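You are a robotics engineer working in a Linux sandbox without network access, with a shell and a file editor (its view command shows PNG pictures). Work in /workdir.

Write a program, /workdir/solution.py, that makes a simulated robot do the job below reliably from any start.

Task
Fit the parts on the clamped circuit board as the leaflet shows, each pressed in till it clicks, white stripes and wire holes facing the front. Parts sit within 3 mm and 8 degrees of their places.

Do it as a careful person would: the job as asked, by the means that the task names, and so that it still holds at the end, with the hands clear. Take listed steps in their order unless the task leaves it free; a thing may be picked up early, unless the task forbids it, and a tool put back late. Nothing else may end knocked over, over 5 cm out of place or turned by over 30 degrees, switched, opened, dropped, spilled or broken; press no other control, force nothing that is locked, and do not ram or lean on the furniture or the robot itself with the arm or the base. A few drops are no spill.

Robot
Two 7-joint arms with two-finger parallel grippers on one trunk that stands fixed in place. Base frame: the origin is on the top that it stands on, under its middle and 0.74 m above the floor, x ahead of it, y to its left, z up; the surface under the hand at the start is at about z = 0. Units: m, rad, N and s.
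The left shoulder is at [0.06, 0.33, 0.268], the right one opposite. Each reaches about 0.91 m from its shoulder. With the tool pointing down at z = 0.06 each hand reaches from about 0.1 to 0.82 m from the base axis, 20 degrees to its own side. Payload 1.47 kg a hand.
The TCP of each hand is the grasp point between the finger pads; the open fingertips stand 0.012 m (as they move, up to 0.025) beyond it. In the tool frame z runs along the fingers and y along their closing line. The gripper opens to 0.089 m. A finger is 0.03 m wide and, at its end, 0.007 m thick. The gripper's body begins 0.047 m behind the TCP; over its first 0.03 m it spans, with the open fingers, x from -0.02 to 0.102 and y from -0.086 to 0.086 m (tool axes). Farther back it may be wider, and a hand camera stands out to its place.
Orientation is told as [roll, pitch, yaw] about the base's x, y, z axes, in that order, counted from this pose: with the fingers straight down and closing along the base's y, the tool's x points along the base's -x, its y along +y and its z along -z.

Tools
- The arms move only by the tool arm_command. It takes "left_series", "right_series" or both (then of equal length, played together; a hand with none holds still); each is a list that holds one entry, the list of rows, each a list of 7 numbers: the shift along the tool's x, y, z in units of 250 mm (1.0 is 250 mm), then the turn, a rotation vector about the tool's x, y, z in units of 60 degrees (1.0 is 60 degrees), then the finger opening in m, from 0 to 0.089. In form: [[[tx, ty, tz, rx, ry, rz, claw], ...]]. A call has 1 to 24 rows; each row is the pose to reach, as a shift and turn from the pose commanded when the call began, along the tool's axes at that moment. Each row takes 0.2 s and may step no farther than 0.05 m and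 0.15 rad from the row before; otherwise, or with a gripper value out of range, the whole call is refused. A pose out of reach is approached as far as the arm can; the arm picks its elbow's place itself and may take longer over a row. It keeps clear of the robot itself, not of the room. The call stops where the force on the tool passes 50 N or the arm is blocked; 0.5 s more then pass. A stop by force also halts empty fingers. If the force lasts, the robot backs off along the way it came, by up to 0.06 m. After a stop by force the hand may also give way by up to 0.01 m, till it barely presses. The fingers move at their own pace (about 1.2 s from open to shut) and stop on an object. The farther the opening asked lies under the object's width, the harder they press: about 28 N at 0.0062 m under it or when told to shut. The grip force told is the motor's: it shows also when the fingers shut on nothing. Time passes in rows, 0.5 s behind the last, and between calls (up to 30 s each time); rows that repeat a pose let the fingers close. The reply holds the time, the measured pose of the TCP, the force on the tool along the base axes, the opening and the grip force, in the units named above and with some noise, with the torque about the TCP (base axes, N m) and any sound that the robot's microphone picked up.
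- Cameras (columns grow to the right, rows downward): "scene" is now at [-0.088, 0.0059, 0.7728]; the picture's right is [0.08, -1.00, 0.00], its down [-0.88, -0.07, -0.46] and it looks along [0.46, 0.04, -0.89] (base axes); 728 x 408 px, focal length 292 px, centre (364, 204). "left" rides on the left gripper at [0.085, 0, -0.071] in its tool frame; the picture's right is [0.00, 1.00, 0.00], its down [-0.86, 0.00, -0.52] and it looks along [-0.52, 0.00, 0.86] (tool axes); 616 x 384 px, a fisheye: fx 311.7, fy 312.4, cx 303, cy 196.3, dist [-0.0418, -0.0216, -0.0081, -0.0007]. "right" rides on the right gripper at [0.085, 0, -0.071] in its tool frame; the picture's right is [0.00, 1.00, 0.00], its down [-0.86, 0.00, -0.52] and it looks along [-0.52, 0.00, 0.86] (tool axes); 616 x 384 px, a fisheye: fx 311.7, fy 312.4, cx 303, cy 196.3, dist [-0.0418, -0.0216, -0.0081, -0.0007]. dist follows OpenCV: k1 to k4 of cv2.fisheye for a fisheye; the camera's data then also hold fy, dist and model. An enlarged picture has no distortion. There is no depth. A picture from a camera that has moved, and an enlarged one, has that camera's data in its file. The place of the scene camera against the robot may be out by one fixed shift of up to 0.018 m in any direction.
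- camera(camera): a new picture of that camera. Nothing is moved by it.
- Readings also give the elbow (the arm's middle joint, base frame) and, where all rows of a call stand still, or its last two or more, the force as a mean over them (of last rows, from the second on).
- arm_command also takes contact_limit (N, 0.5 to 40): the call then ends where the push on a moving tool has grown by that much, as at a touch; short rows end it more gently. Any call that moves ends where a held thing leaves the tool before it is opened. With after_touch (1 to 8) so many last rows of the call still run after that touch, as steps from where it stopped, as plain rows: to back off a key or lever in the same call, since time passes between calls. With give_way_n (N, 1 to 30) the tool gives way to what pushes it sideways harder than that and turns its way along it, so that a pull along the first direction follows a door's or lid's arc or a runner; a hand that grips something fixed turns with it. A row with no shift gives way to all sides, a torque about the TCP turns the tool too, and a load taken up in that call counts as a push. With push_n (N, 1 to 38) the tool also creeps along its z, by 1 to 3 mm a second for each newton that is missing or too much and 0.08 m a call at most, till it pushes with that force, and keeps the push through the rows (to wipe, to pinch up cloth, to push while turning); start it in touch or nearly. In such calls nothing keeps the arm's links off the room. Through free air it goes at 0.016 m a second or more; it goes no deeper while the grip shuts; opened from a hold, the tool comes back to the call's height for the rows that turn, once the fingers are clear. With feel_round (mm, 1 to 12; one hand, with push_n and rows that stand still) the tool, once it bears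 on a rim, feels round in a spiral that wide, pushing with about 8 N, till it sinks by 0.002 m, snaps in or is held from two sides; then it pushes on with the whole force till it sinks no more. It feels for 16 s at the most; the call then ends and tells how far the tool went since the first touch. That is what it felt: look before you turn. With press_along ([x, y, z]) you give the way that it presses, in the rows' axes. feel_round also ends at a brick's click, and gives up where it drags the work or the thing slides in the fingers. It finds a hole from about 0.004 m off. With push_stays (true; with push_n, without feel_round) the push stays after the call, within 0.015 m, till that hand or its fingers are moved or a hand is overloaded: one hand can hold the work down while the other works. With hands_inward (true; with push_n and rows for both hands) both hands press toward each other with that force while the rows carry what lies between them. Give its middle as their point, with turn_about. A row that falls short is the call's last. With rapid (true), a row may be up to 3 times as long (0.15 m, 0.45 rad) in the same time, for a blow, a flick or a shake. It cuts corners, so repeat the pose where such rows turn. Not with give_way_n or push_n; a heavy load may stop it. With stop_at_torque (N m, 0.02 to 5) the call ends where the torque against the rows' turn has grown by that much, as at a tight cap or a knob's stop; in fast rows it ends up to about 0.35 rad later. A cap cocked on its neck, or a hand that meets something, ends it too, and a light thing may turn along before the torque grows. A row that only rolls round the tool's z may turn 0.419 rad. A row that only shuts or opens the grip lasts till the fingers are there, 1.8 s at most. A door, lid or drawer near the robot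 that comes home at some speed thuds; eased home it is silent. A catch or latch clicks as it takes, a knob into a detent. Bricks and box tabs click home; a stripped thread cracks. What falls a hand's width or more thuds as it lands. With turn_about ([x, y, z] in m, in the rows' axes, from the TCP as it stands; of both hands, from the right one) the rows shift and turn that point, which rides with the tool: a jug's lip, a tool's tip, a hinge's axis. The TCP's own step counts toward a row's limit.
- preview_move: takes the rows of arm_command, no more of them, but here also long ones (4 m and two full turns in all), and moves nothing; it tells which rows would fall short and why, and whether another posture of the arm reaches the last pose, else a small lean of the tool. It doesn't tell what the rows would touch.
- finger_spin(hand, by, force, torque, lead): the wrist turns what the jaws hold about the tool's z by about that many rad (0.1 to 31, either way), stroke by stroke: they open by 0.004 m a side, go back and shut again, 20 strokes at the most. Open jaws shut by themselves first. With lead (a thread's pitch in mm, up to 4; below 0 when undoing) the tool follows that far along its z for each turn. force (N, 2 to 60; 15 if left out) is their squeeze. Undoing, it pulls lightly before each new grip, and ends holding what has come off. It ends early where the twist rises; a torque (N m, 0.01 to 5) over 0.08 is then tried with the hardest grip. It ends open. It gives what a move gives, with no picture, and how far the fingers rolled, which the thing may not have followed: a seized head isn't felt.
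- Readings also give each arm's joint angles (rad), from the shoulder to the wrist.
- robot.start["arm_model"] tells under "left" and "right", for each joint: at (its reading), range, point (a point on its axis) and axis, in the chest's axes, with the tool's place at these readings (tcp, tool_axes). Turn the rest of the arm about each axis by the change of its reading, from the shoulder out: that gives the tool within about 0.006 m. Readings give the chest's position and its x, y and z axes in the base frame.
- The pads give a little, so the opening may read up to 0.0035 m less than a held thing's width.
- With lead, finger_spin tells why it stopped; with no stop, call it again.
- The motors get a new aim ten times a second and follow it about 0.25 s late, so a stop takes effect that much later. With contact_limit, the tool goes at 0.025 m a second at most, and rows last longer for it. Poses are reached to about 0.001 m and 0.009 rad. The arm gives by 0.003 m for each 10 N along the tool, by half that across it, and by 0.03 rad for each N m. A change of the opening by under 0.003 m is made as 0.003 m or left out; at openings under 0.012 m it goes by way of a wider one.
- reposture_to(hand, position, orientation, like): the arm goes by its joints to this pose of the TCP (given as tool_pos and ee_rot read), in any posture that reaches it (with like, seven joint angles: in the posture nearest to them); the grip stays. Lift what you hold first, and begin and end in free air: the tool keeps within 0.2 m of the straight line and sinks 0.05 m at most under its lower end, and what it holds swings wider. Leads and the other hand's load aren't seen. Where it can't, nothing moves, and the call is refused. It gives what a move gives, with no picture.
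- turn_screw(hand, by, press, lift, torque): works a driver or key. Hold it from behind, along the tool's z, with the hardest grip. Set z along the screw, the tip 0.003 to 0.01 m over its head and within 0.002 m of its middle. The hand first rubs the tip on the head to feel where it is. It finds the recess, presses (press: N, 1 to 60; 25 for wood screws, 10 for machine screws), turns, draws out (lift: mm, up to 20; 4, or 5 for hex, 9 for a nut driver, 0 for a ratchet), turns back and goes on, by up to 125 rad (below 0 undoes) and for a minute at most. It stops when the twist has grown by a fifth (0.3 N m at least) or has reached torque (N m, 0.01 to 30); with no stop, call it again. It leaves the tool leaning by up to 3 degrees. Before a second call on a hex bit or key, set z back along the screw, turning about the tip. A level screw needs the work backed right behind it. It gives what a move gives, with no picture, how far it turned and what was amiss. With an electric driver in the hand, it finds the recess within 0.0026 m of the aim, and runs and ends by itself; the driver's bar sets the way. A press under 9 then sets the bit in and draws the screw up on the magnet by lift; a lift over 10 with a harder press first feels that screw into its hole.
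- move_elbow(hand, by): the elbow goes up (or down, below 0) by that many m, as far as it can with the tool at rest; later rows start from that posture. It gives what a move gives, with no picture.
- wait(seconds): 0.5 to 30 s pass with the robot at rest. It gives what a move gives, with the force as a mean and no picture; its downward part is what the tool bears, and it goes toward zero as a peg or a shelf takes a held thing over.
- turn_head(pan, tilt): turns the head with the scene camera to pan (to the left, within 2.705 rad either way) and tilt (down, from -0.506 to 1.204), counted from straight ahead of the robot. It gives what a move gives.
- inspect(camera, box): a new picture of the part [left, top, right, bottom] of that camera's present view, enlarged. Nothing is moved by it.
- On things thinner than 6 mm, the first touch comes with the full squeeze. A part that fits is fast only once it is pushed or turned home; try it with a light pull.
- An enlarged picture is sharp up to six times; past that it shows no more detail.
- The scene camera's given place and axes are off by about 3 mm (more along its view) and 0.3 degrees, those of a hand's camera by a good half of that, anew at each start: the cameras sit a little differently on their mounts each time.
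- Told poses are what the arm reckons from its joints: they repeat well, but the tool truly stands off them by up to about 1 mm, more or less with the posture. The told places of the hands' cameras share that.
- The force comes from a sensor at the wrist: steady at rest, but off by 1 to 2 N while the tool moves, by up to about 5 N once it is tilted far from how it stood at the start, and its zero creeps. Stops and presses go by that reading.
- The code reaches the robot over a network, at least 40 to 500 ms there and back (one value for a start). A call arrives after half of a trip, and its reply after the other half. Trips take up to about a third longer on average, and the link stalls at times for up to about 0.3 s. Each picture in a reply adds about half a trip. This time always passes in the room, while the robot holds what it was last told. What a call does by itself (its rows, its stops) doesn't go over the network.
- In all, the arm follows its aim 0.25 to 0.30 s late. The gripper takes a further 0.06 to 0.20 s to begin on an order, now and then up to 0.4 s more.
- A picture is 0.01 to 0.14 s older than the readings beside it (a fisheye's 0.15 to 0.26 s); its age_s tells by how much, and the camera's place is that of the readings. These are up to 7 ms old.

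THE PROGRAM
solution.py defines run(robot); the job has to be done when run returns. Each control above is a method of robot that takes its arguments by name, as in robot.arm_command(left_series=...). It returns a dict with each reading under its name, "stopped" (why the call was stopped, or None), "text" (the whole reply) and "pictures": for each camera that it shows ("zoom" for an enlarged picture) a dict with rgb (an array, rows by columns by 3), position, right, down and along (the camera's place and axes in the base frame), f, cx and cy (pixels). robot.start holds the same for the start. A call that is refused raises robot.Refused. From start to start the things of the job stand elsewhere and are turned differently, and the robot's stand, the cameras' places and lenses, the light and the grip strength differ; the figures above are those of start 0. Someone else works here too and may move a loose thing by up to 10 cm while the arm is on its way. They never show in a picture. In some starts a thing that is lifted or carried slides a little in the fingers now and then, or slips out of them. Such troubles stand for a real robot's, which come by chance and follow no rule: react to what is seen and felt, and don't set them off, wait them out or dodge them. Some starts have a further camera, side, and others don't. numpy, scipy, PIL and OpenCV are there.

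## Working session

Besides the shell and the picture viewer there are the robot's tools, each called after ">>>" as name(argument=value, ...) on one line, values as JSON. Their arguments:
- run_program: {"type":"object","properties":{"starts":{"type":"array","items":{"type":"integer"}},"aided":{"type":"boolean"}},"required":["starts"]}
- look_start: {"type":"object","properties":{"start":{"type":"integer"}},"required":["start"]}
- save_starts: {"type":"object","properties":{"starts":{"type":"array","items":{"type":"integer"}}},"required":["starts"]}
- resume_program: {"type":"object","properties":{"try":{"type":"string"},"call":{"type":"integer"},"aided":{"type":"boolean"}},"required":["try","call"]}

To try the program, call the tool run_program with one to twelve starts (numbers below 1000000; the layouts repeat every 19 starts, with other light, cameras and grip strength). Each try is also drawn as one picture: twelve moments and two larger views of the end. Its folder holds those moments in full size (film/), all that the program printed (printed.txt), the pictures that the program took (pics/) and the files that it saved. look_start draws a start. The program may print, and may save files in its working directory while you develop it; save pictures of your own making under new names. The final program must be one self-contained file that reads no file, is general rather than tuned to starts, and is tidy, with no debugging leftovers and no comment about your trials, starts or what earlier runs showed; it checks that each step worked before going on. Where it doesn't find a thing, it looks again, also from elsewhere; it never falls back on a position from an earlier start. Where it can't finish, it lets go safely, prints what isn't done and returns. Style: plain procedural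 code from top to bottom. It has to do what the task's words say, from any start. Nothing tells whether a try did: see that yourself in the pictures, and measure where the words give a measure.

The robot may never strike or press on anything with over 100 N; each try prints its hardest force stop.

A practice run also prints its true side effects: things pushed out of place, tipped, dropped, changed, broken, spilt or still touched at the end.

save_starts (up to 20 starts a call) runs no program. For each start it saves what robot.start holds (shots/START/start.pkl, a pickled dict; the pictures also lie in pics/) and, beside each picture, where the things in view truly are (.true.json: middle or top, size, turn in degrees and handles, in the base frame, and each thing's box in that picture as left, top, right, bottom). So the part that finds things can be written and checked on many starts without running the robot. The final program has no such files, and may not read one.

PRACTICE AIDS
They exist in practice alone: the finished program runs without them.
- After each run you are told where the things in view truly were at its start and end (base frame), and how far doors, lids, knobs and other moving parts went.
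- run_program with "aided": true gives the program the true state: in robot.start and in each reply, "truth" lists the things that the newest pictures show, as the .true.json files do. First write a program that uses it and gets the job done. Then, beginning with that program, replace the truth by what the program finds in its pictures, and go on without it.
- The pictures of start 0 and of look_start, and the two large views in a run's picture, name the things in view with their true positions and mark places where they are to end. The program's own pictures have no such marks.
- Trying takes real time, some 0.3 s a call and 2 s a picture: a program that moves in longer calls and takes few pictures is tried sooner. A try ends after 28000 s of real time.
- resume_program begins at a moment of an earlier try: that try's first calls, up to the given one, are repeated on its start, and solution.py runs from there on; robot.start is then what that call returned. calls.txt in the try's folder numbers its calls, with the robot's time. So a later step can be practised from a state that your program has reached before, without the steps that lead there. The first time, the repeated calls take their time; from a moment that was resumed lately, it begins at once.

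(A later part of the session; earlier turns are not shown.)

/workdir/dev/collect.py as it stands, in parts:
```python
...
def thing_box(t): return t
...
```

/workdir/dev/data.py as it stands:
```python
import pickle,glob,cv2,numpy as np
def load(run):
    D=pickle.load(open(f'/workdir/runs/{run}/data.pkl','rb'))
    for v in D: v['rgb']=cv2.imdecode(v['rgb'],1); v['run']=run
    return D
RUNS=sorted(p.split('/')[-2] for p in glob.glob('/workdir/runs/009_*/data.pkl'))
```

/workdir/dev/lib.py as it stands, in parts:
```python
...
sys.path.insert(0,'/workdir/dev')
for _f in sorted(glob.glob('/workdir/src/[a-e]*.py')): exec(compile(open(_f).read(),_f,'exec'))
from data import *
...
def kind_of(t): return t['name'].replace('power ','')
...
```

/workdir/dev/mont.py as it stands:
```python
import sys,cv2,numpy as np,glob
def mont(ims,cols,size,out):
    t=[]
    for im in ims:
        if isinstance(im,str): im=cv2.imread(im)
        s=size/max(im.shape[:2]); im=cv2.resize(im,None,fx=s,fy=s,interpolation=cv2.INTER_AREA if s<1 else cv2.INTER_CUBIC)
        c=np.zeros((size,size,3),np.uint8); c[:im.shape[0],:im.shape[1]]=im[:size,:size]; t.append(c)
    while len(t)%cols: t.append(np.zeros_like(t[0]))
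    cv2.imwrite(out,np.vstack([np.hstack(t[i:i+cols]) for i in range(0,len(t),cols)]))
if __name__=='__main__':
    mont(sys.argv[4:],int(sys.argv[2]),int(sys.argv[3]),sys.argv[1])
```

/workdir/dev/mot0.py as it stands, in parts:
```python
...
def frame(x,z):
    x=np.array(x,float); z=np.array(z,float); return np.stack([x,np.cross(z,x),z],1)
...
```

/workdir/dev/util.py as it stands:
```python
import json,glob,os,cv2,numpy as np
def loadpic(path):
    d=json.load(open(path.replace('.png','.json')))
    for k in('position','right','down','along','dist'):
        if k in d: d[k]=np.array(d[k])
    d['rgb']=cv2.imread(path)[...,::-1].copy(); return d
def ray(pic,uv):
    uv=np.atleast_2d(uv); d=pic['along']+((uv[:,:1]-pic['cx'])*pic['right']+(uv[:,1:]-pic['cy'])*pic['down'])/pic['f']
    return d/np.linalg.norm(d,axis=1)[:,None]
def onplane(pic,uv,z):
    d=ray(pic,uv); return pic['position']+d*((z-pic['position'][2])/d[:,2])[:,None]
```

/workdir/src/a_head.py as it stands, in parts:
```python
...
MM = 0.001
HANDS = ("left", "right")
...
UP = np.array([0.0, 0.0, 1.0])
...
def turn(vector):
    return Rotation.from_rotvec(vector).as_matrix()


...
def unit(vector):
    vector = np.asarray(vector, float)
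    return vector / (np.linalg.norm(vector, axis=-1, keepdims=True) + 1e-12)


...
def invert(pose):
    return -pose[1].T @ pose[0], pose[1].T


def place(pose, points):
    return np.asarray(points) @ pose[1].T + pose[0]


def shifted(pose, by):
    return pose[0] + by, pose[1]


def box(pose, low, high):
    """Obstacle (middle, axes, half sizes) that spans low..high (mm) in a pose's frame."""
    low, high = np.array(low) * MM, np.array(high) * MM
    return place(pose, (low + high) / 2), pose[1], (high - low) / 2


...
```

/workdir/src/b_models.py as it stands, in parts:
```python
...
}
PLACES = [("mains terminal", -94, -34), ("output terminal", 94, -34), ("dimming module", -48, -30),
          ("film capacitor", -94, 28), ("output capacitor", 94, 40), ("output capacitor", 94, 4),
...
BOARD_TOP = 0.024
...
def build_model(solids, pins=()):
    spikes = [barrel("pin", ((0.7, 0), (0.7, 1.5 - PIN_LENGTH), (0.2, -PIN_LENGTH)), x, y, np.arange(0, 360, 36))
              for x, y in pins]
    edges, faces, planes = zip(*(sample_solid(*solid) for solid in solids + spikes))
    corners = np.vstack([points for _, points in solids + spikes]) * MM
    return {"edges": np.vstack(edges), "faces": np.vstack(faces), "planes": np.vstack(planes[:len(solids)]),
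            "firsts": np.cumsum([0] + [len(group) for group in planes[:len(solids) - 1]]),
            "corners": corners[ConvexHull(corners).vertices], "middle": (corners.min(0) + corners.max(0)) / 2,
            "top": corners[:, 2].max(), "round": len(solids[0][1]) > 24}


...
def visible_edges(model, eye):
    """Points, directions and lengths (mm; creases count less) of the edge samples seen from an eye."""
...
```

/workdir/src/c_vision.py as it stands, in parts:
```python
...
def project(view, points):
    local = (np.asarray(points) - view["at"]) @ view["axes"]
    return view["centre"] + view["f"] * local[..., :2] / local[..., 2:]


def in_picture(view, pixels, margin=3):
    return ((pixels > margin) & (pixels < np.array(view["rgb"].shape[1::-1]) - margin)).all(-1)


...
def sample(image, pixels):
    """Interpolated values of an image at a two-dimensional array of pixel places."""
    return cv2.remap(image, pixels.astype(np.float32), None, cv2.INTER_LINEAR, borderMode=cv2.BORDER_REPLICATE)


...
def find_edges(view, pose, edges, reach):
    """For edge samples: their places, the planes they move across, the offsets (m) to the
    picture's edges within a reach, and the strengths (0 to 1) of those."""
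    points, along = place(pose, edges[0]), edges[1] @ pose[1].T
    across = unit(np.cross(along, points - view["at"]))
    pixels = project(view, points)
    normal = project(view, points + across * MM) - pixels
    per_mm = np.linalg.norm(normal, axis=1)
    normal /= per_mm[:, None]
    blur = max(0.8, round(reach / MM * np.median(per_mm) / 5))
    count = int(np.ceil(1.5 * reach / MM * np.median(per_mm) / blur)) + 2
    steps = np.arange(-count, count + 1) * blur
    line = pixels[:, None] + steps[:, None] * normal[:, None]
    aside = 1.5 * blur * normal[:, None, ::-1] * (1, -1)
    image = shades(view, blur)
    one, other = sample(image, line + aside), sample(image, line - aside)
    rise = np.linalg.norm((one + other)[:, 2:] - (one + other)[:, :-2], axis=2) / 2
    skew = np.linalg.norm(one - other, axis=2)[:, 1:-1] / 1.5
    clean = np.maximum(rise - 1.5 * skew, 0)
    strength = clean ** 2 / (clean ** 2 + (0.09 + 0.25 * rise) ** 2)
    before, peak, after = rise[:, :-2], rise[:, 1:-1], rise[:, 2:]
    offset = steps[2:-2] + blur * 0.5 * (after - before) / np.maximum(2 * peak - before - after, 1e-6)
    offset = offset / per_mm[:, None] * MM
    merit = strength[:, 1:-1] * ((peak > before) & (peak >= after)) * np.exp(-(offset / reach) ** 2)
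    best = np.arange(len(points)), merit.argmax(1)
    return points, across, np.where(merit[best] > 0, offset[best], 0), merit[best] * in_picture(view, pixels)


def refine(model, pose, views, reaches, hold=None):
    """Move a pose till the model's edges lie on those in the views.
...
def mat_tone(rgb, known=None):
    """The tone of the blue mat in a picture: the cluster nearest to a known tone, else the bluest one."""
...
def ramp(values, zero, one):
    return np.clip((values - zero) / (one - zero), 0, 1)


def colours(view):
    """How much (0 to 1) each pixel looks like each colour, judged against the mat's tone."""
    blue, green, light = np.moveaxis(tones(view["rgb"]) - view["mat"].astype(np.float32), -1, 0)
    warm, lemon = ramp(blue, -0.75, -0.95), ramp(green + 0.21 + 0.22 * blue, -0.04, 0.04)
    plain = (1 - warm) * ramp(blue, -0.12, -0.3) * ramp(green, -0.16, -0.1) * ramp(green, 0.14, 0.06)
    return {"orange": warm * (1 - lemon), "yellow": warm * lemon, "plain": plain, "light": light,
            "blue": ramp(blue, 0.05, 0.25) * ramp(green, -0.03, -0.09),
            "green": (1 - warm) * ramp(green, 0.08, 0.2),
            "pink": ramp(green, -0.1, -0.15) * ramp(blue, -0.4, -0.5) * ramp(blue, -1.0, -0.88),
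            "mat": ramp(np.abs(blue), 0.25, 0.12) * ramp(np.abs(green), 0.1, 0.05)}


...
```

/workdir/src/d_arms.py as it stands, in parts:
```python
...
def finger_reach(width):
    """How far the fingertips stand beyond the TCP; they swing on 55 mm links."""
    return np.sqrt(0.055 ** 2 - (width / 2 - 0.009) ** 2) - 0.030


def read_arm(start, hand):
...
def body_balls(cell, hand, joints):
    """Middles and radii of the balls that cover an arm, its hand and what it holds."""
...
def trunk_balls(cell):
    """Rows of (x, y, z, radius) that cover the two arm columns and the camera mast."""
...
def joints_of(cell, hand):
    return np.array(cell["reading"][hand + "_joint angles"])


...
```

```bash
cd /workdir; export OMP_NUM_THREADS=1 OPENBLAS_NUM_THREADS=1
python - <<'E'
import re
p='src/b_models.py'; s=open(p).read()
old=s[s.index('PLACES = ['):s.index('HOLES =')]
new='''PLACES = [("mains terminal", -92, -34), ("output terminal", 96, -34), ("dimming module", -46, -30),
          ("film capacitor", -92, 28), ("output capacitor", 96, 40), ("output capacitor", 96, 4),
          ("ring choke", -46, 28), ("transistor cooler", 47, -34), ("transformer", 47, 26),
          ("bulk capacitor", -2, 30), ("bulk capacitor", -2, -28)]
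'''
s=s.replace(old,new)
s=s.replace('''"top": corners[:, 2].max(), "round"''','''"low": corners.min(0), "high": corners.max(0), "top": corners[:, 2].max(), "round"''')
open(p,'w').write(s)
p='src/a_head.py'; s=open(p).read()
s+='''

def corners_of(low, high):
    return np.array(list(itertools.product(*zip(low, high)))) * MM


def meets_boxes(eye, points, boxes):
    """Which of the rays from an eye through the points meet one of the boxes."""
    met = np.zeros(points.shape[:-1], bool)
    for middle, axes, half in boxes:
        start, rate = (eye - middle) @ axes, (points - eye) @ axes + 1e-9
        near, far = (-half * np.sign(rate) - start) / rate, (half * np.sign(rate) - start) / rate
        met |= np.maximum(near.max(-1), 0) < far.min(-1)
    return met
'''
open(p,'w').write(s)
p='src/c_vision.py'; s=open(p).read()
s=s.replace('''    warm, lemon = ramp(blue, -0.75, -0.95), ramp(green + 0.21 + 0.22 * blue, -0.04, 0.04)
''','''    warm, lemon = ramp(blue, -0.75, -0.95), ramp(green + 0.21 + 0.22 * blue, -0.04, 0.04)
''').replace('''            "green": (1 - warm) * ramp(green, 0.08, 0.2),
''','''            "green": (1 - warm) * ramp(green, 0.08, 0.2),
            "red": warm * ramp(green, -0.3, -0.6), "brown": warm * ramp(green, -0.15, -0.05),
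''')
open(p,'w').write(s)
E
cat > src/f_survey.py <<'E'


# ---------------------------------------------------------------- surveying the table

TABLE = box((np.zeros(3), np.eye(3)), (-2000, -2000, -100), (2000, 2000, 0))
FIXTURE = [((-149, -70, 0), (149, 70, 9)), ((-115, -59, 0), (115, 59, 24)), ((-130, -49, 0), (130, 49, 24)),
           ((-130, -26, 0), (-111, 26, 28)), ((111, -26, 0), (130, 26, 28))]
BLOCK = (-100, -75, 0), (100, 75, 12)
CARTON = (-75, -110, 0), (75, 110, 120)
BIN = (-85, -60, 0), (85, 60, 75)
LEAFLET_LEAN = turn([0, 0.47, 0])
MAP_PITCH = 2.0
MAP_POSE = np.array([0.35, 0.0, 0.012]), np.eye(3)
MAP_HALF = np.array([400, 760])


def standing(x, y, yaw=0.0):
    return np.array([x, y, 0.0]), turn(UP * yaw)


def fit_outline(maps, corners, guesses):
    """The pose on the table at which a convex shape covers the most weight in (view, weights) pairs."""
    def gain(spot):
        total = 0.0
        for view, weights in maps:
            mask = np.zeros(weights.shape, np.uint8)
            pixels = np.clip(project(view, place(standing(*spot), corners)), -1e4, 1e4)
            cv2.fillConvexPoly(mask, cv2.convexHull(np.round(16 * pixels).astype(np.int32)), 1, shift=4)
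            total += weights[mask > 0].sum()
        return total

    best, spot = max((gain(guess), guess) for guess in guesses)
    for step in (0.016, 0.008, 0.004, 0.002, 0.001):
        moves = step * np.vstack([np.diag([1, 1, 6]), -np.diag([1, 1, 6])])
        while (trial := max((gain(spot + move), tuple(spot + move)) for move in moves))[0] > best:
            best, spot = trial
    return standing(*spot), best


def grid_of(xs, ys, step=0.04):
    return list(itertools.product(np.arange(*xs, step), np.arange(*ys, step), [0.0]))


def find_furniture(view):
    """The board's rough pose, and boxes for the leaflet, the carton and the bin, from the scene camera."""
    seen = colours(view)
    (middle, _), _ = fit_outline([(view, seen["green"] - 0.3)], corners_of((-58, -115, 24), (58, 115, 24)),
                                 grid_of((0.15, 0.55), (-0.4, 0.4)))
    behind = middle[0] + 0.1, middle[0] + 0.45
    nearness = np.linspace(0, 1, len(seen["mat"]))[:, None]
    white = seen["plain"] * ramp(seen["light"], 0.1, 0.4)
    leaflet, _ = fit_outline([(view, (white - 1.5 * seen["mat"]) * nearness)],
                             corners_of((0, -210, 0), (0, 210, 297)) @ LEAFLET_LEAN.T, grid_of(behind, (-0.4, 0.4)))
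    boxes = [box((leaflet[0], leaflet[1] @ LEAFLET_LEAN), (-4, -214, -10), (130, 214, 302))]
    for colour, (low, high) in (("brown", CARTON), ("red", BIN)):
        pose, gain = fit_outline([(view, seen[colour] - 0.15 - 0.5 * seen["mat"])], corners_of(low, high),
                                 grid_of(behind, (-0.8, 0.8)))
        if gain > 100:
            boxes.append(box(pose, np.subtract(low, 6), np.add(high, 6)))
    return (middle + UP * BOARD_TOP, turn(-UP * np.pi / 2)), boxes


def fixture_boxes(board):
    return [box(shifted(board, -UP * board[0][2]), low, high) for low, high in FIXTURE]


def find_blocks(views, board):
    """Boxes for the two pink kitting blocks, one on each side of the board."""
    maps = [(view, view["colours"]["pink"] - view["colours"]["mat"]) for view in views]
    boxes = []
    for side in (1, -1):
        x, y = board[0][0], board[0][1] + 0.3 * side
        near = [(view, weights) for view, weights in maps if in_picture(view, project(view, [x, y, 0]), -100)]
        pose, gain = fit_outline(near, corners_of(*BLOCK), grid_of((x - 0.1, x + 0.11), (y - 0.1, y + 0.11), 0.05))
        if gain > 1000:
            boxes.append(box(pose, *BLOCK))
    return boxes


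def robot_balls(cell):
    """Rows of (x, y, z, radius) that cover the whole robot as it stands."""
    arms = [body_balls(cell, hand, joints_of(cell, hand)) for hand in HANDS]
    return np.vstack([np.column_stack([middles[0], radii]) for middles, radii in arms] + [trunk_balls(cell)])


def table_map(cell, view):
    """Layers over the map of the table: how well this view shows each place, and what it shows there."""
    x, y = np.meshgrid(*(np.arange(-half, half + 1, MAP_PITCH) for half in MAP_HALF))
    points = place(MAP_POSE, np.stack([x, y, 0 * x], -1) * MM)
    pixels = project(view, points)
    clear = in_picture(view, pixels) & ((points - view["at"]) @ view["axes"][:, 2] > 0)
    rays = unit(points[clear] - view["at"])
    free = ~meets_boxes(view["at"], points[clear], cell["tall"] + [thing_box(part, 3) for part in cell["fitted"]])
    for *middle, radius in view["robot"]:
        toward = middle - view["at"]
        if toward @ toward > (radius + 0.02) ** 2:
            free &= rays @ toward < np.sqrt(toward @ toward - (radius + 0.003) ** 2)
    fixture = np.zeros_like(clear)
    fixture[clear] = meets_boxes(view["at"], points[clear], [(*b[:2], b[2] + 0.003) for b in fixture_boxes(cell["board"])])
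    weight = np.zeros(clear.shape, np.float32)
    weight[clear] = free * rays[:, 2] ** 4
    seen = {name: sample(layer.astype(np.float32), pixels) for name, layer in view["colours"].items()}
    vivid = np.maximum(seen["orange"] + seen["yellow"], seen["blue"])
    odd = np.where(fixture, vivid, np.maximum(1 - seen["mat"] - seen["rosy"], seen["blue"]))
    layers = [1 + 0 * odd, odd, seen["mat"], seen["orange"], seen["yellow"], seen["blue"], seen["light"]]
    return np.array(layers) * weight


def find_spots(cell, views):
    """The places where something lies on the table, each with a box round it and its looks."""
    weight, *layers = sum(table_map(cell, view) for view in views)
    odd, mat, *looks = np.array(layers) / (weight + 0.02)
    table = np.zeros(odd.shape, np.uint8)
    patches = cv2.morphologyEx((mat > 0.6).astype(np.uint8), cv2.MORPH_OPEN, np.ones((15, 15), np.uint8))
    cv2.fillConvexPoly(table, cv2.convexHull(cv2.findNonZero(patches)), 1)
    odd *= cv2.erode(table, np.ones((7, 7), np.uint8))
    solid = cv2.morphologyEx((odd > 0.55).astype(np.uint8), cv2.MORPH_OPEN, np.ones((3, 3), np.uint8))
    heat = cv2.GaussianBlur(odd * solid, (0, 0), 3.5)
    rows, columns = np.nonzero(solid)
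    cells = np.column_stack([columns, rows]) * MAP_PITCH - MAP_HALF
    heat, spots = heat[rows, columns], []
    while len(heat) and heat.max() > 0.15:
        away = np.linalg.norm(cells - cells[heat.argmax()], axis=1)
        own = (away < 24) & (heat > 0)
        middle, sides, angle = cv2.minAreaRect(cells[own].astype(np.float32))
        pose = standing(*(MAP_POSE[0][:2] + np.array(middle) * MM), np.radians(angle))
        half = np.array(sides) / 2 + 1
        spots.append({"point": pose[0] + UP * MAP_POSE[0][2], "kind": None, "strength": heat.max(), "tried": set(),
                      "box": box(pose, (*-half, 0), (*half, min(36, min(sides) + 10))),
                      "looks": [np.sqrt(own.sum()) * MAP_PITCH] + [layer[rows[own], columns[own]].mean() for layer in looks]})
        heat[away < 27] = 0
    cell["dev"] = odd, weight
    return spots
E
python - <<'E'
p='/workdir/src/c_vision.py'; s=open(p).read()
s=s.replace('''            "mat": ramp''','''            "rosy": ramp(green, -0.07, -0.13) * ramp(blue, -0.1, -0.25) * ramp(blue, -1.5, -1.2),
            "mat": ramp''')
open(p,'w').write(s)
p='/workdir/dev/lib.py'; s=open(p).read()
s=s.replace('[a-e]*.py','[a-y]*.py'); open(p,'w').write(s)
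E
cat > dev/sv.py <<'E'
from lib import *
C=pickle.load(open('/workdir/dev/cal.pkl','rb')); ims=[]; F={}
for r in RUNS:
    D=load(r); s=pickle.load(open(f'/workdir/shots/{r[9:]}/start.pkl','rb')); T=D[0]['truth']; t0=time.time()
    cell=dict(arm={h:read_arm(s,h) for h in HANDS},width={h:0.089 for h in HANDS},holds={h:None for h in HANDS},fitted=[])
    w=D[0]; w['mat']=mat_tone(w['rgb']); b,cell['tall']=find_furniture(w)
    cell['board']=shifted(C[r]['board'],C[r]['board'][1]@[-0.002,0,0])
    L=[t for t in T if t['name']=='leaflet'][0]; R=turn(UP*np.radians(L['yaw'])); front=np.array(L['centre'])*[1,1,0]-R[:,1]*L['size'][1]/2
    lb=cell['tall'][0]; mine=lb[0]-lb[1]@[0.063,0,0.146]
    print(r,'board',((b[0]-cell['board'][0])/MM).round(),'leaf',((mine-front)/MM).round(),round(np.degrees(np.arctan2(lb[1][1,0],lb[1][0,0]))-90-L['yaw'],1),[(((x[0]-cell['board'][0])/MM).round()[:2],round(np.degrees(np.arctan2(x[1][1,0],x[1][0,0])))) for x in cell['tall'][1:]],round(time.time()-t0,1))
    V=[v for v in D if v['tag']=='handsurvey']; mats={c:np.median([mat_tone(v['rgb']) for v in V if v['camera']==c],0) for c in HANDS}
    for v in V:
        v['mat']=mat_tone(v['rgb'],mats[v['camera']]); v['at']=v['at']+v['tool'][1]@C[r][v['camera']][0]; v['colours']=colours(v)
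        cell['reading']={h+'_joint angles':q for h,q in zip(HANDS,v['q'])}; v['robot']=robot_balls(cell)
    B=find_blocks(V,cell['board']); 
    for x in B:
        t=min([t for t in T if 'block' in t['name']],key=lambda t:abs(t['centre'][1]-x[0][1])); print('  block',((x[0]-t['centre'])/MM).round(1),round(np.degrees(np.arctan2(x[1][1,0],x[1][0,0]))-90-t['yaw'],1),end='')
    S=find_spots(cell,V); print(round(time.time()-t0,1)); used=set()
    for t in T:
        if t['size'][0]>0.05: continue
        d=[np.linalg.norm((x['point']-t['centre'])[:2])/MM for x in S]; i=int(np.argmin(d))
        if d[i]>8: print('   ',t['name'],t['centre'],round(d[i]))
        if d[i]<30: used.add(i); F.setdefault(kind_of(t),[]).append(S[i]['looks'])
    print('    extra',[(x['point'][:2].round(2),round(float(x['strength']),2)) for i,x in enumerate(S) if i not in used])
    odd,wt=cell['dev']; im=(np.dstack([odd,odd,np.maximum(odd,(wt<0.1)*.4)]).clip(0,1)*255).astype(np.uint8); ims.append(np.ascontiguousarray(im.transpose(1,0,2)[::-1,::-1]))
for k,a in F.items(): print(k,np.median(a,0).round(2),np.std(a,0).round(2))
cv2.imwrite('/workdir/pics/m.png',np.vstack([np.hstack(ims[i:i+2]) for i in range(0,8,2)]))
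E
python dev/sv.py
```

```text
009_start11 board [-7.  7.  0.] leaf [-1.  8.  0.] -0.9 [(array([ 333., -499.]), 5), (array([338., 532.]), -4)] 0.2
  block [0.8 0.7 0. ] 0.0  block [0.8 0.7 0. ] -0.31.8
    extra [(array([ 0.71, -0.3 ]), 0.65), (array([0.05, 0.01]), 0.65), (array([0.68, 0.14]), 0.58), (array([0.74, 0.29]), 0.53), (array([ 0.02, -0.04]), 0.5), (array([ 0.04, -0.02]), 0.48), (array([0.02, 0.05]), 0.41), (array([-0.03,  0.32]), 0.4), (array([-0.03, -0.32]), 0.39), (array([ 0.68, -0.3 ]), 0.31), (array([0.7 , 0.12]), 0.29), (array([-0.  , -0.05]), 0.17)]
009_start14 board [-3. 11.  0.] leaf [6. 4. 0.] 2.7 [(array([ 333., -495.]), 6), (array([345., 531.]), -3)] 0.2
  block [ 0.8 -1.8  0. ] 0.0  block [ 0.8 -1.8 -0. ] 1.01.6
    extra [(array([0.72, 0.11]), 0.78), (array([ 0.05, -0.  ]), 0.69), (array([0.68, 0.14]), 0.67), (array([ 0.02, -0.05]), 0.64), (array([ 0.68, -0.36]), 0.61), (array([0.7 , 0.06]), 0.52), (array([0.02, 0.04]), 0.47), (array([-0.03,  0.32]), 0.47), (array([0.74, 0.28]), 0.46), (array([ 0.05, -0.03]), 0.38), (array([ 0.65, -0.36]), 0.32), (array([0.04, 0.03]), 0.25), (array([ 0.51, -0.34]), 0.23), (array([-0.03, -0.32]), 0.2)]
009_start16 board [ 0. 10.  0.] leaf [ 8. 10.  0.] -0.8 [(array([ 340., -497.]), 6), (array([347., 533.]), -3)] 0.2
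  block [-0.3 -0.2  0. ] 0.0  block [-1.3 -0.2 -0. ] 0.11.6
    extra [(array([0.05, 0.01]), 0.61), (array([0.68, 0.46]), 0.57), (array([ 0.04, -0.02]), 0.56), (array([0.6 , 0.46]), 0.55), (array([0.72, 0.46]), 0.54), (array([0.64, 0.46]), 0.52), (array([ 0.01, -0.05]), 0.43), (array([-0.03,  0.32]), 0.43), (array([-0.03, -0.32]), 0.43), (array([0.01, 0.05]), 0.4), (array([ 0.58, -0.57]), 0.39), (array([ 0.55, -0.24]), 0.36), (array([ 0.59, -0.25]), 0.35), (array([ 0.58, -0.54]), 0.35), (array([ 0.62, -0.25]), 0.35), (array([ 0.64, -0.26]), 0.29), (array([ 0.58, -0.51]), 0.27)]
009_start5 board [13. 14.  0.] leaf [18. 15.  0.] -0.1 [(array([ 349., -488.]), 6), (array([363., 536.]), -1)] 0.2
  block [-0.8  1.   0. ] 0.0  block [-0.8 -0.   0. ] 0.31.6
    extra [(array([ 0.46, -0.03]), 0.71), (array([ 0.62, -0.04]), 0.66), (array([ 0.69, -0.14]), 0.65), (array([ 0.55, -0.5 ]), 0.65), (array([ 0.54, -0.46]), 0.63), (array([0.05, 0.01]), 0.59), (array([0.46, 0.09]), 0.57), (array([ 0.04, -0.03]), 0.56), (array([0.46, 0.13]), 0.56), (array([0.46, 0.19]), 0.55), (array([0.54, 0.59]), 0.55), (array([ 0.54, -0.43]), 0.55), (array([ 0.59, -0.53]), 0.54), (array([ 0.54, -0.41]), 0.54), (array([ 0.5 , -0.04]), 0.52), (array([ 0.58, -0.04]), 0.52), (array([0.46, 0.16]), 0.5), (array([0.46, 0.23]), 0.5), (array([0.46, 0.26]), 0.5), (array([ 0.53, -0.38]), 0.49), (array([0.47, 0.3 ]), 0.48), (array([0.47, 0.36]), 0.48), (array([0.54, 0.7 ]), 0.47), (array([-0.03,  0.32]), 0.46), (array([ 0.01, -0.05]), 0.46), (array([ 0.53, -0.34]), 0.46), (array([ 0.3 , -0.06]), 0.43), (array([-0.03, -0.32]), 0.42), (array([ 0.56, -0.52]), 0.42), (array([0.47, 0.33]), 0.41), (array([ 0.53, -0.31]), 0.41), (array([0.53, 0.62]), 0.36), (array([ 0.56, -0.04]), 0.35), (array([0.45, 0.01]), 0.31), (array([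 0.68, -0.53]), 0.25), (array([0.63, 0.56]), 0.24), (array([0.01, 0.05]), 0.23), (array([0.45, 0.06]), 0.18)]
009_start6 board [  1. -10.   0.] leaf [  7. -11.   0.] 0.7 [(array([ 337., -513.]), 5), (array([345., 513.]), -3)] 0.2
  block [-0.4  0.7 -0. ] -0.4  block [0.6 0.7 0. ] 0.41.6
    dimming module [0.28, -0.145, 0.016] 10
    bulk capacitor [0.406, 0.119, 0.017] 11
    extra [(array([0.69, 0.12]), 0.85), (array([0.69, 0.15]), 0.71), (array([0.72, 0.12]), 0.66), (array([0.05, 0.  ]), 0.64), (array([ 0.63, -0.38]), 0.57), (array([ 0.71, -0.37]), 0.56), (array([ 0.59, -0.39]), 0.53), (array([ 0.67, -0.38]), 0.53), (array([0.65, 0.12]), 0.52), (array([-0.03,  0.32]), 0.51), (array([ 0.02, -0.04]), 0.5), (array([0.56, 0.12]), 0.5), (array([0.6 , 0.12]), 0.49), (array([0.63, 0.12]), 0.46), (array([ 0.05, -0.03]), 0.46), (array([0.02, 0.04]), 0.46), (array([0.52, 0.11]), 0.44), (array([0.6 , 0.59]), 0.43), (array([-0.03, -0.32]), 0.33), (array([ 0.58, -0.4 ]), 0.33)]
009_start7 board [ 8. -8.  0.] leaf [14. -5.  0.] -0.9 [(array([ 346., -513.]), 3), (array([360., 516.]), -4)] 0.2
  block [ 0.1 -1.3  0. ] -0.7  block [ 1.1  0.7 -0. ] 0.01.5
    bulk capacitor [0.461, 0.23, 0.027] 75
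    extra [(array([ 0.05, -0.01]), 0.61), (array([0.02, 0.04]), 0.52), (array([0.64, 0.53]), 0.5), (array([0.05, 0.02]), 0.48), (array([ 0.7 , -0.44]), 0.48), (array([0.64, 0.5 ]), 0.48), (array([0.63, 0.46]), 0.45), (array([ 0.66, -0.44]), 0.43), (array([ 0.64, -0.45]), 0.43), (array([ 0.02, -0.04]), 0.42), (array([-0.02, -0.32]), 0.4), (array([0.63, 0.44]), 0.39), (array([ 0.73, -0.44]), 0.36), (array([0.55, 0.16]), 0.35), (array([0.55, 0.11]), 0.34), (array([0.55, 0.13]), 0.31), (array([-0.02,  0.32]), 0.3), (array([0.55, 0.07]), 0.29), (array([0.63, 0.42]), 0.23), (array([-0.  ,  0.05]), 0.18)]
009_start8 board [-6. -1.  0.] leaf [ 1. -0.  0.] 0.0 [(array([ 334., -508.]), 7), (array([343., 524.]), -5)] 0.2
  block [1.4 0.2 0. ] 0.1  block [ 1.4 -0.8  0. ] 0.01.6
    extra [(array([ 0.05, -0.01]), 0.65), (array([ 0.02, -0.05]), 0.58), (array([0.04, 0.03]), 0.49), (array([0.01, 0.05]), 0.45), (array([0.74, 0.4 ]), 0.31), (array([-0.03,  0.32]), 0.3), (array([ 0.71, -0.28]), 0.3), (array([-0.03, -0.32]), 0.25), (array([ 0.64, -0.45]), 0.23), (array([0.65, 0.41]), 0.21), (array([0.7, 0.4]), 0.16)]
009_start9 board [ 9. -8.  0.] leaf [14. -8.  0.] 0.3 [(array([ 349., -517.]), 7), (array([357., 517.]), -4)] 0.2
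  block [ 0.1 -0.3  0. ] 0.0  block [0.1 0.7 0. ] 0.01.5
    extra [(array([ 0.64, -0.45]), 0.67), (array([ 0.68, -0.45]), 0.63), (array([ 0.05, -0.  ]), 0.62), (array([ 0.71, -0.44]), 0.59), (array([0.02, 0.04]), 0.5), (array([0.04, 0.03]), 0.47), (array([ 0.01, -0.05]), 0.45), (array([0.57, 0.22]), 0.41), (array([0.61, 0.23]), 0.4), (array([-0.03,  0.32]), 0.39), (array([ 0.73, -0.44]), 0.38), (array([-0.03, -0.32]), 0.36), (array([0.54, 0.21]), 0.34), (array([ 0.64, -0.58]), 0.32), (array([0.59, 0.28]), 0.32), (array([0.65, 0.54]), 0.28), (array([ 0.63, -0.55]), 0.2), (array([ 0.54, -0.11]), 0.18)]
mains terminal [21.58  0.96  0.    0.    0.01] [3.35 0.02 0.01 0.   0.08]
film capacitor [27.82  0.    0.79  0.    0.09] [2.   0.02 0.05 0.   0.06]
ring choke [26.27  0.4   0.07  0.   -0.47] [1.4  0.09 0.04 0.   0.11]
dimming module [24.86  0.    0.    0.    0.39] [4.79 0.   0.   0.   0.07]
bulk capacitor [29.87  0.    0.    0.   -0.43] [1.75 0.   0.   0.   0.13]
transformer [38.    0.    0.49  0.   -0.22] [2.4  0.01 0.03 0.   0.17]
transistor cooler [36.44  0.    0.    0.    0.11] [2.45 0.   0.   0.   0.13]
output capacitor [22.    0.    0.    0.68 -0.18] [1.67 0.   0.   0.06 0.05]
output terminal [20.54  0.    0.    0.    0.17] [0.81 0.   0.   0.   0.04]
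```

View /workdir/pics/m.png

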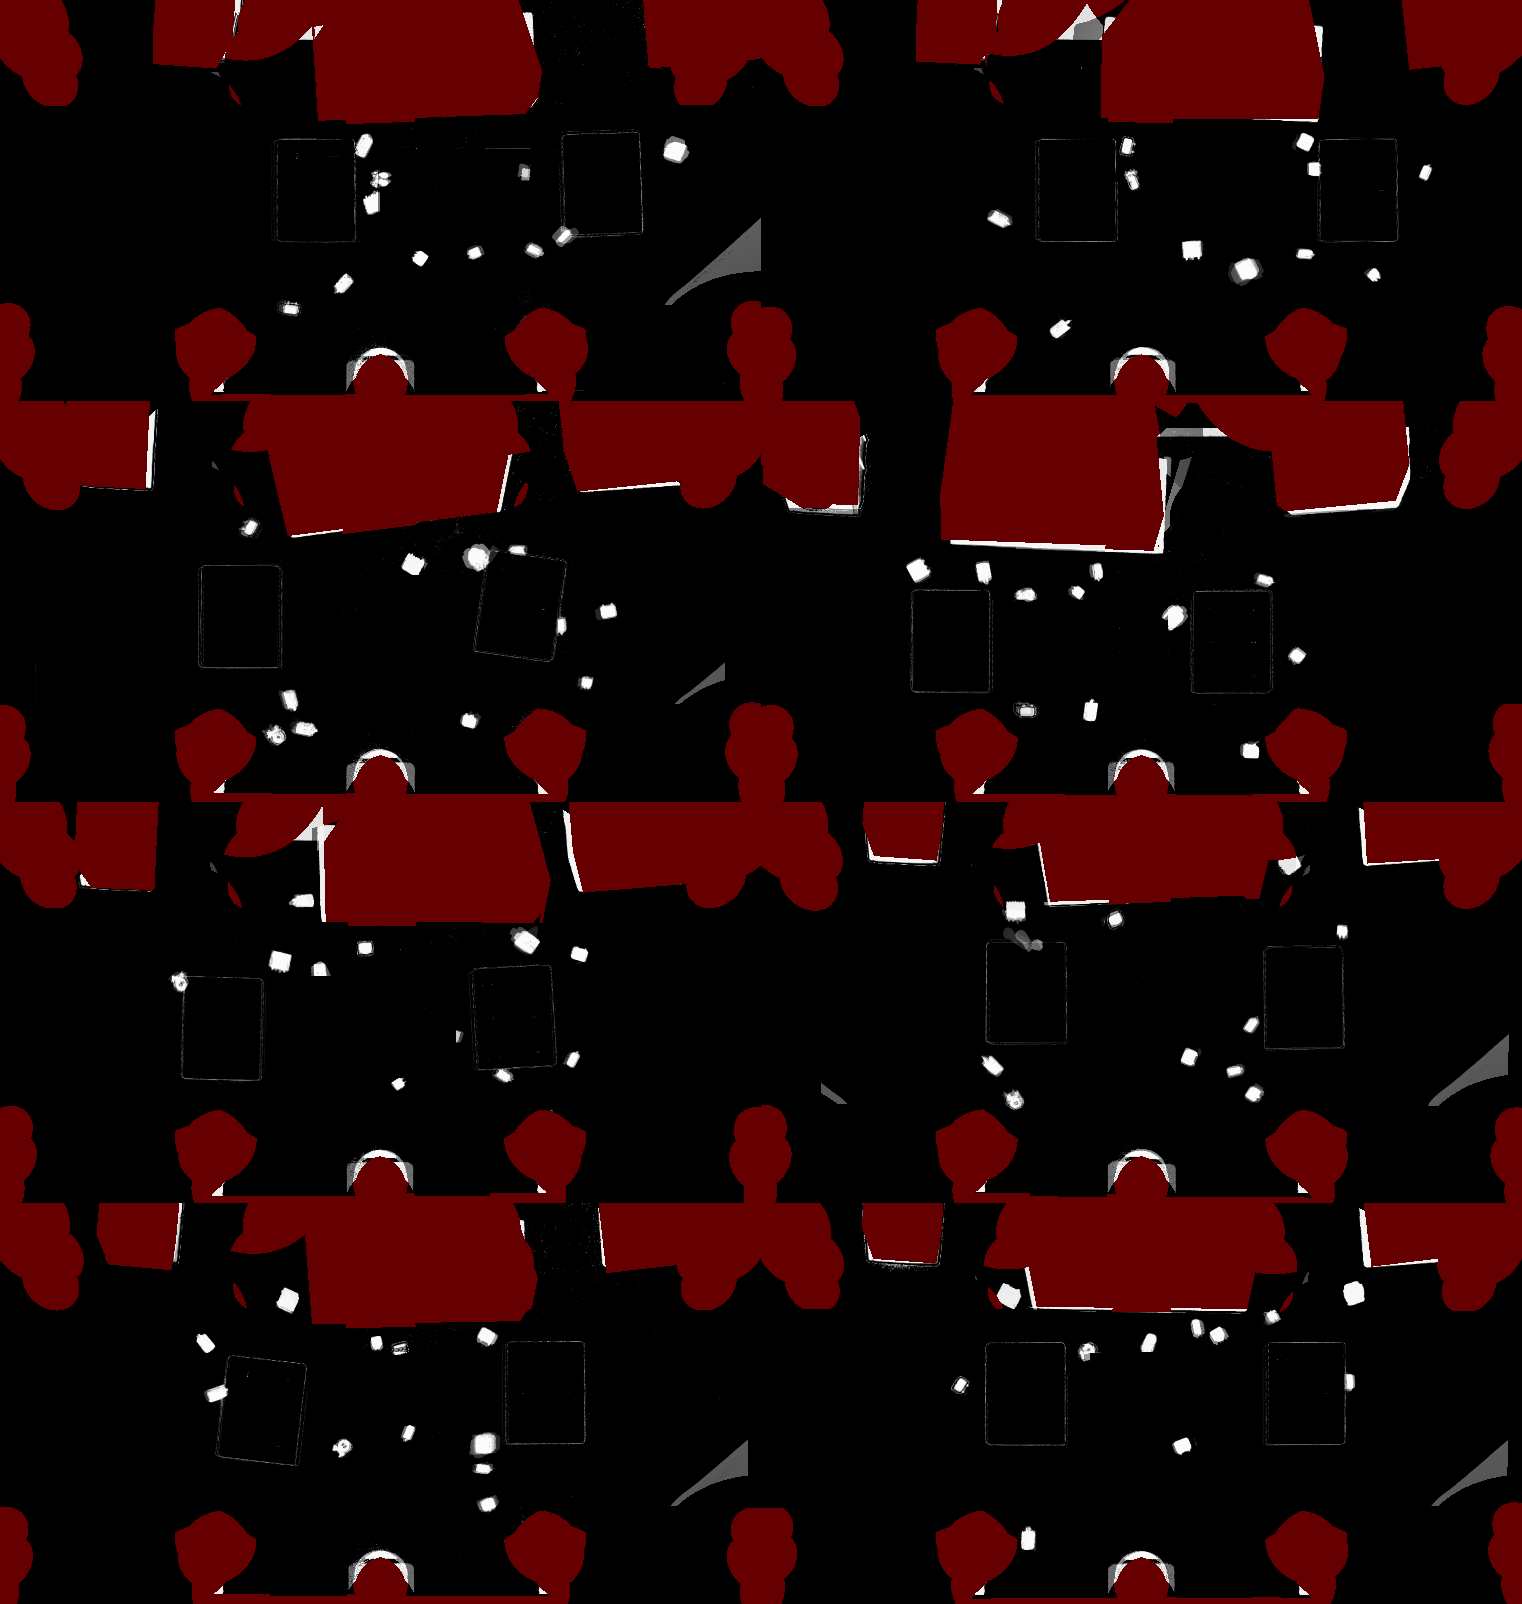

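```bash
cd /workdir; export OMP_NUM_THREADS=1 OPENBLAS_NUM_THREADS=1
cat > src/f_calib.py <<'E'


# ---------------------------------------------------------------- finding a hand camera's true place

def finger_model(width):
    """Shape of the fingers' ends in the tool frame."""
    tip, solids = finger_reach(width) / MM, []
    for side, (half, end, inner, outer, corner) in itertools.product((1, -1), ((14.6, -1, 0, 2, 2.4), (15.9, -0.3, 2, 6.85, 3))):
        solids.append(("black", np.array([
            (flank * (half - corner + corner * np.sin(angle)), side * (width / 2 / MM + y), z + way * corner * (np.cos(angle) - 1))
            for flank in (1, -1) for y in (inner, outer) for angle in np.radians([0, 30, 60, 90])
            for z, way in ((tip + end, 1), (tip - 38, -1))])))
    model = build_model(solids)
    x, y, z = model["edges"][:, :3].T / MM
    model["edges"] = model["edges"][(z > tip - 25) & ~((x > 0) & (np.abs(y) > width / 2 / MM + 5) & (z < tip - 8))]
    return model


def mount_error(views):
    """How far (camera axes) a hand's camera is from its told place, judged by the fingers in its pictures."""
    model = finger_model(views[0]["width"])
    views = [dict(view, at=place(invert(view["tool"]), view["at"]), axes=view["tool"][1].T @ view["axes"]) for view in views]
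    hold = np.diag([0, 0, 0, 1e3, 1e3, 1e3])

    def strength(pose):
        edges = visible_edges(model, views[0]["at"] - pose[0])
        return sum(find_edges(view, pose, edges, 0.4 * MM)[3] @ edges[2] for view in views)

    starts = np.array(list(itertools.product((-4, 0, 4), repeat=3))) * MM
    pose = max((refine(model, (start, np.eye(3)), views, (2.5, 1.2, 0.6), hold) for start in starts), key=strength)
    return -pose[0] @ views[0]["axes"]
E
cat > dev/t1.py <<'E'
from lib import *
C=pickle.load(open('/workdir/dev/cal.pkl','rb')); E={'fingers':[],'handsurvey':[]}
for r in RUNS:
    D=load(r)
    for h in HANDS:
        for tag in E:
            V=[v for v in D if v['tag']==tag and v['camera']==h]; t=time.time()
            for v in V: v['width']=0.089; v['axes']=turn(v['tool'][1]@C[r][h][1])@v['axes']
            e=V[0]['tool'][1].T@V[0]['axes']@mount_error(V); E[tag].append((e-C[r][h][0])/MM); t=time.time()-t
        print(r,h,(C[r][h][0]/MM).round(1),E['fingers'][-1].round(1),E['handsurvey'][-1].round(1),round(t,1))
for k,a in E.items(): print(k,np.mean(a,0),np.std(a,0))
E
python dev/t1.py
```

```text
009_start11 left [ 0.6 -0.7  0.6] [ 0.5  0.7 -0.1] [0.2 0.5 0.1] 0.8
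009_start11 right [ 1.2 -1.9 -1.7] [ 1.1 -0.1 -1.2] [-0.1  0.6 -0.1] 0.7
009_start14 left [ 2.2 -1.2  0.7] [-0.3  1.5 -0.2] [-0.8  1.4 -0. ] 0.8
009_start14 right [2.4 2.5 0.4] [ 1.  -0.7  1. ] [-0.1 -0.   0.8] 0.8
009_start16 left [-1.8  1.4  3.4] [-1.4  0.5 -0.5] [-1.3  0.2 -0. ] 0.8
009_start16 right [-1.1 -0.2  2.5] [ 0.9 -0.2 -0.3] [-0.6  0.6 -0.4] 0.7
009_start5 left [ 0.  -2.8  0.1] [-0.6 -0.2  0.1] [-0.8 -0.   0.1] 0.7
009_start5 right [-1.6  0.8  2.7] [-0.7  0.2  0.3] [-1.1 -0.1 -0.2] 0.8
009_start6 left [ 1.3 -2.   0.5] [ 0.8 -0.1  0.3] [0.4 0.3 0. ] 0.7
009_start6 right [-2.7  1.1  6.3] [-0.6 -0.4 -0.3] [ 0.1 -0.9 -0.1] 0.8
009_start7 left [-3.  -0.1  4. ] [ 0.1 -0.5  0. ] [ 0.1 -0.7 -0. ] 0.8
009_start7 right [0.8 0.1 1.1] [-1.2 -0.1 -0. ] [-0.1 -0.9  0.1] 0.8
009_start8 left [-1.3  0.7  3.1] [0.  0.2 0.1] [-0.5  0.1  0.4] 0.8
009_start8 right [0.2 0.1 1.9] [-0.4 -0.5  1.6] [-0.2  0.4  0.9] 0.7
009_start9 left [ 0.8 -1.2 -1.8] [-0.3 -0.7  0.2] [-0.6 -0.5  0.3] 0.7
009_start9 right [-0.8  0.5 -1.5] [-0.9  0.3  0.9] [-0.1 -1.3  1.1] 0.7
fingers [-0.125 -0.01   0.124] [0.773 0.555 0.643]
handsurvey [-0.346 -0.019  0.185] [0.473 0.661 0.396]
```

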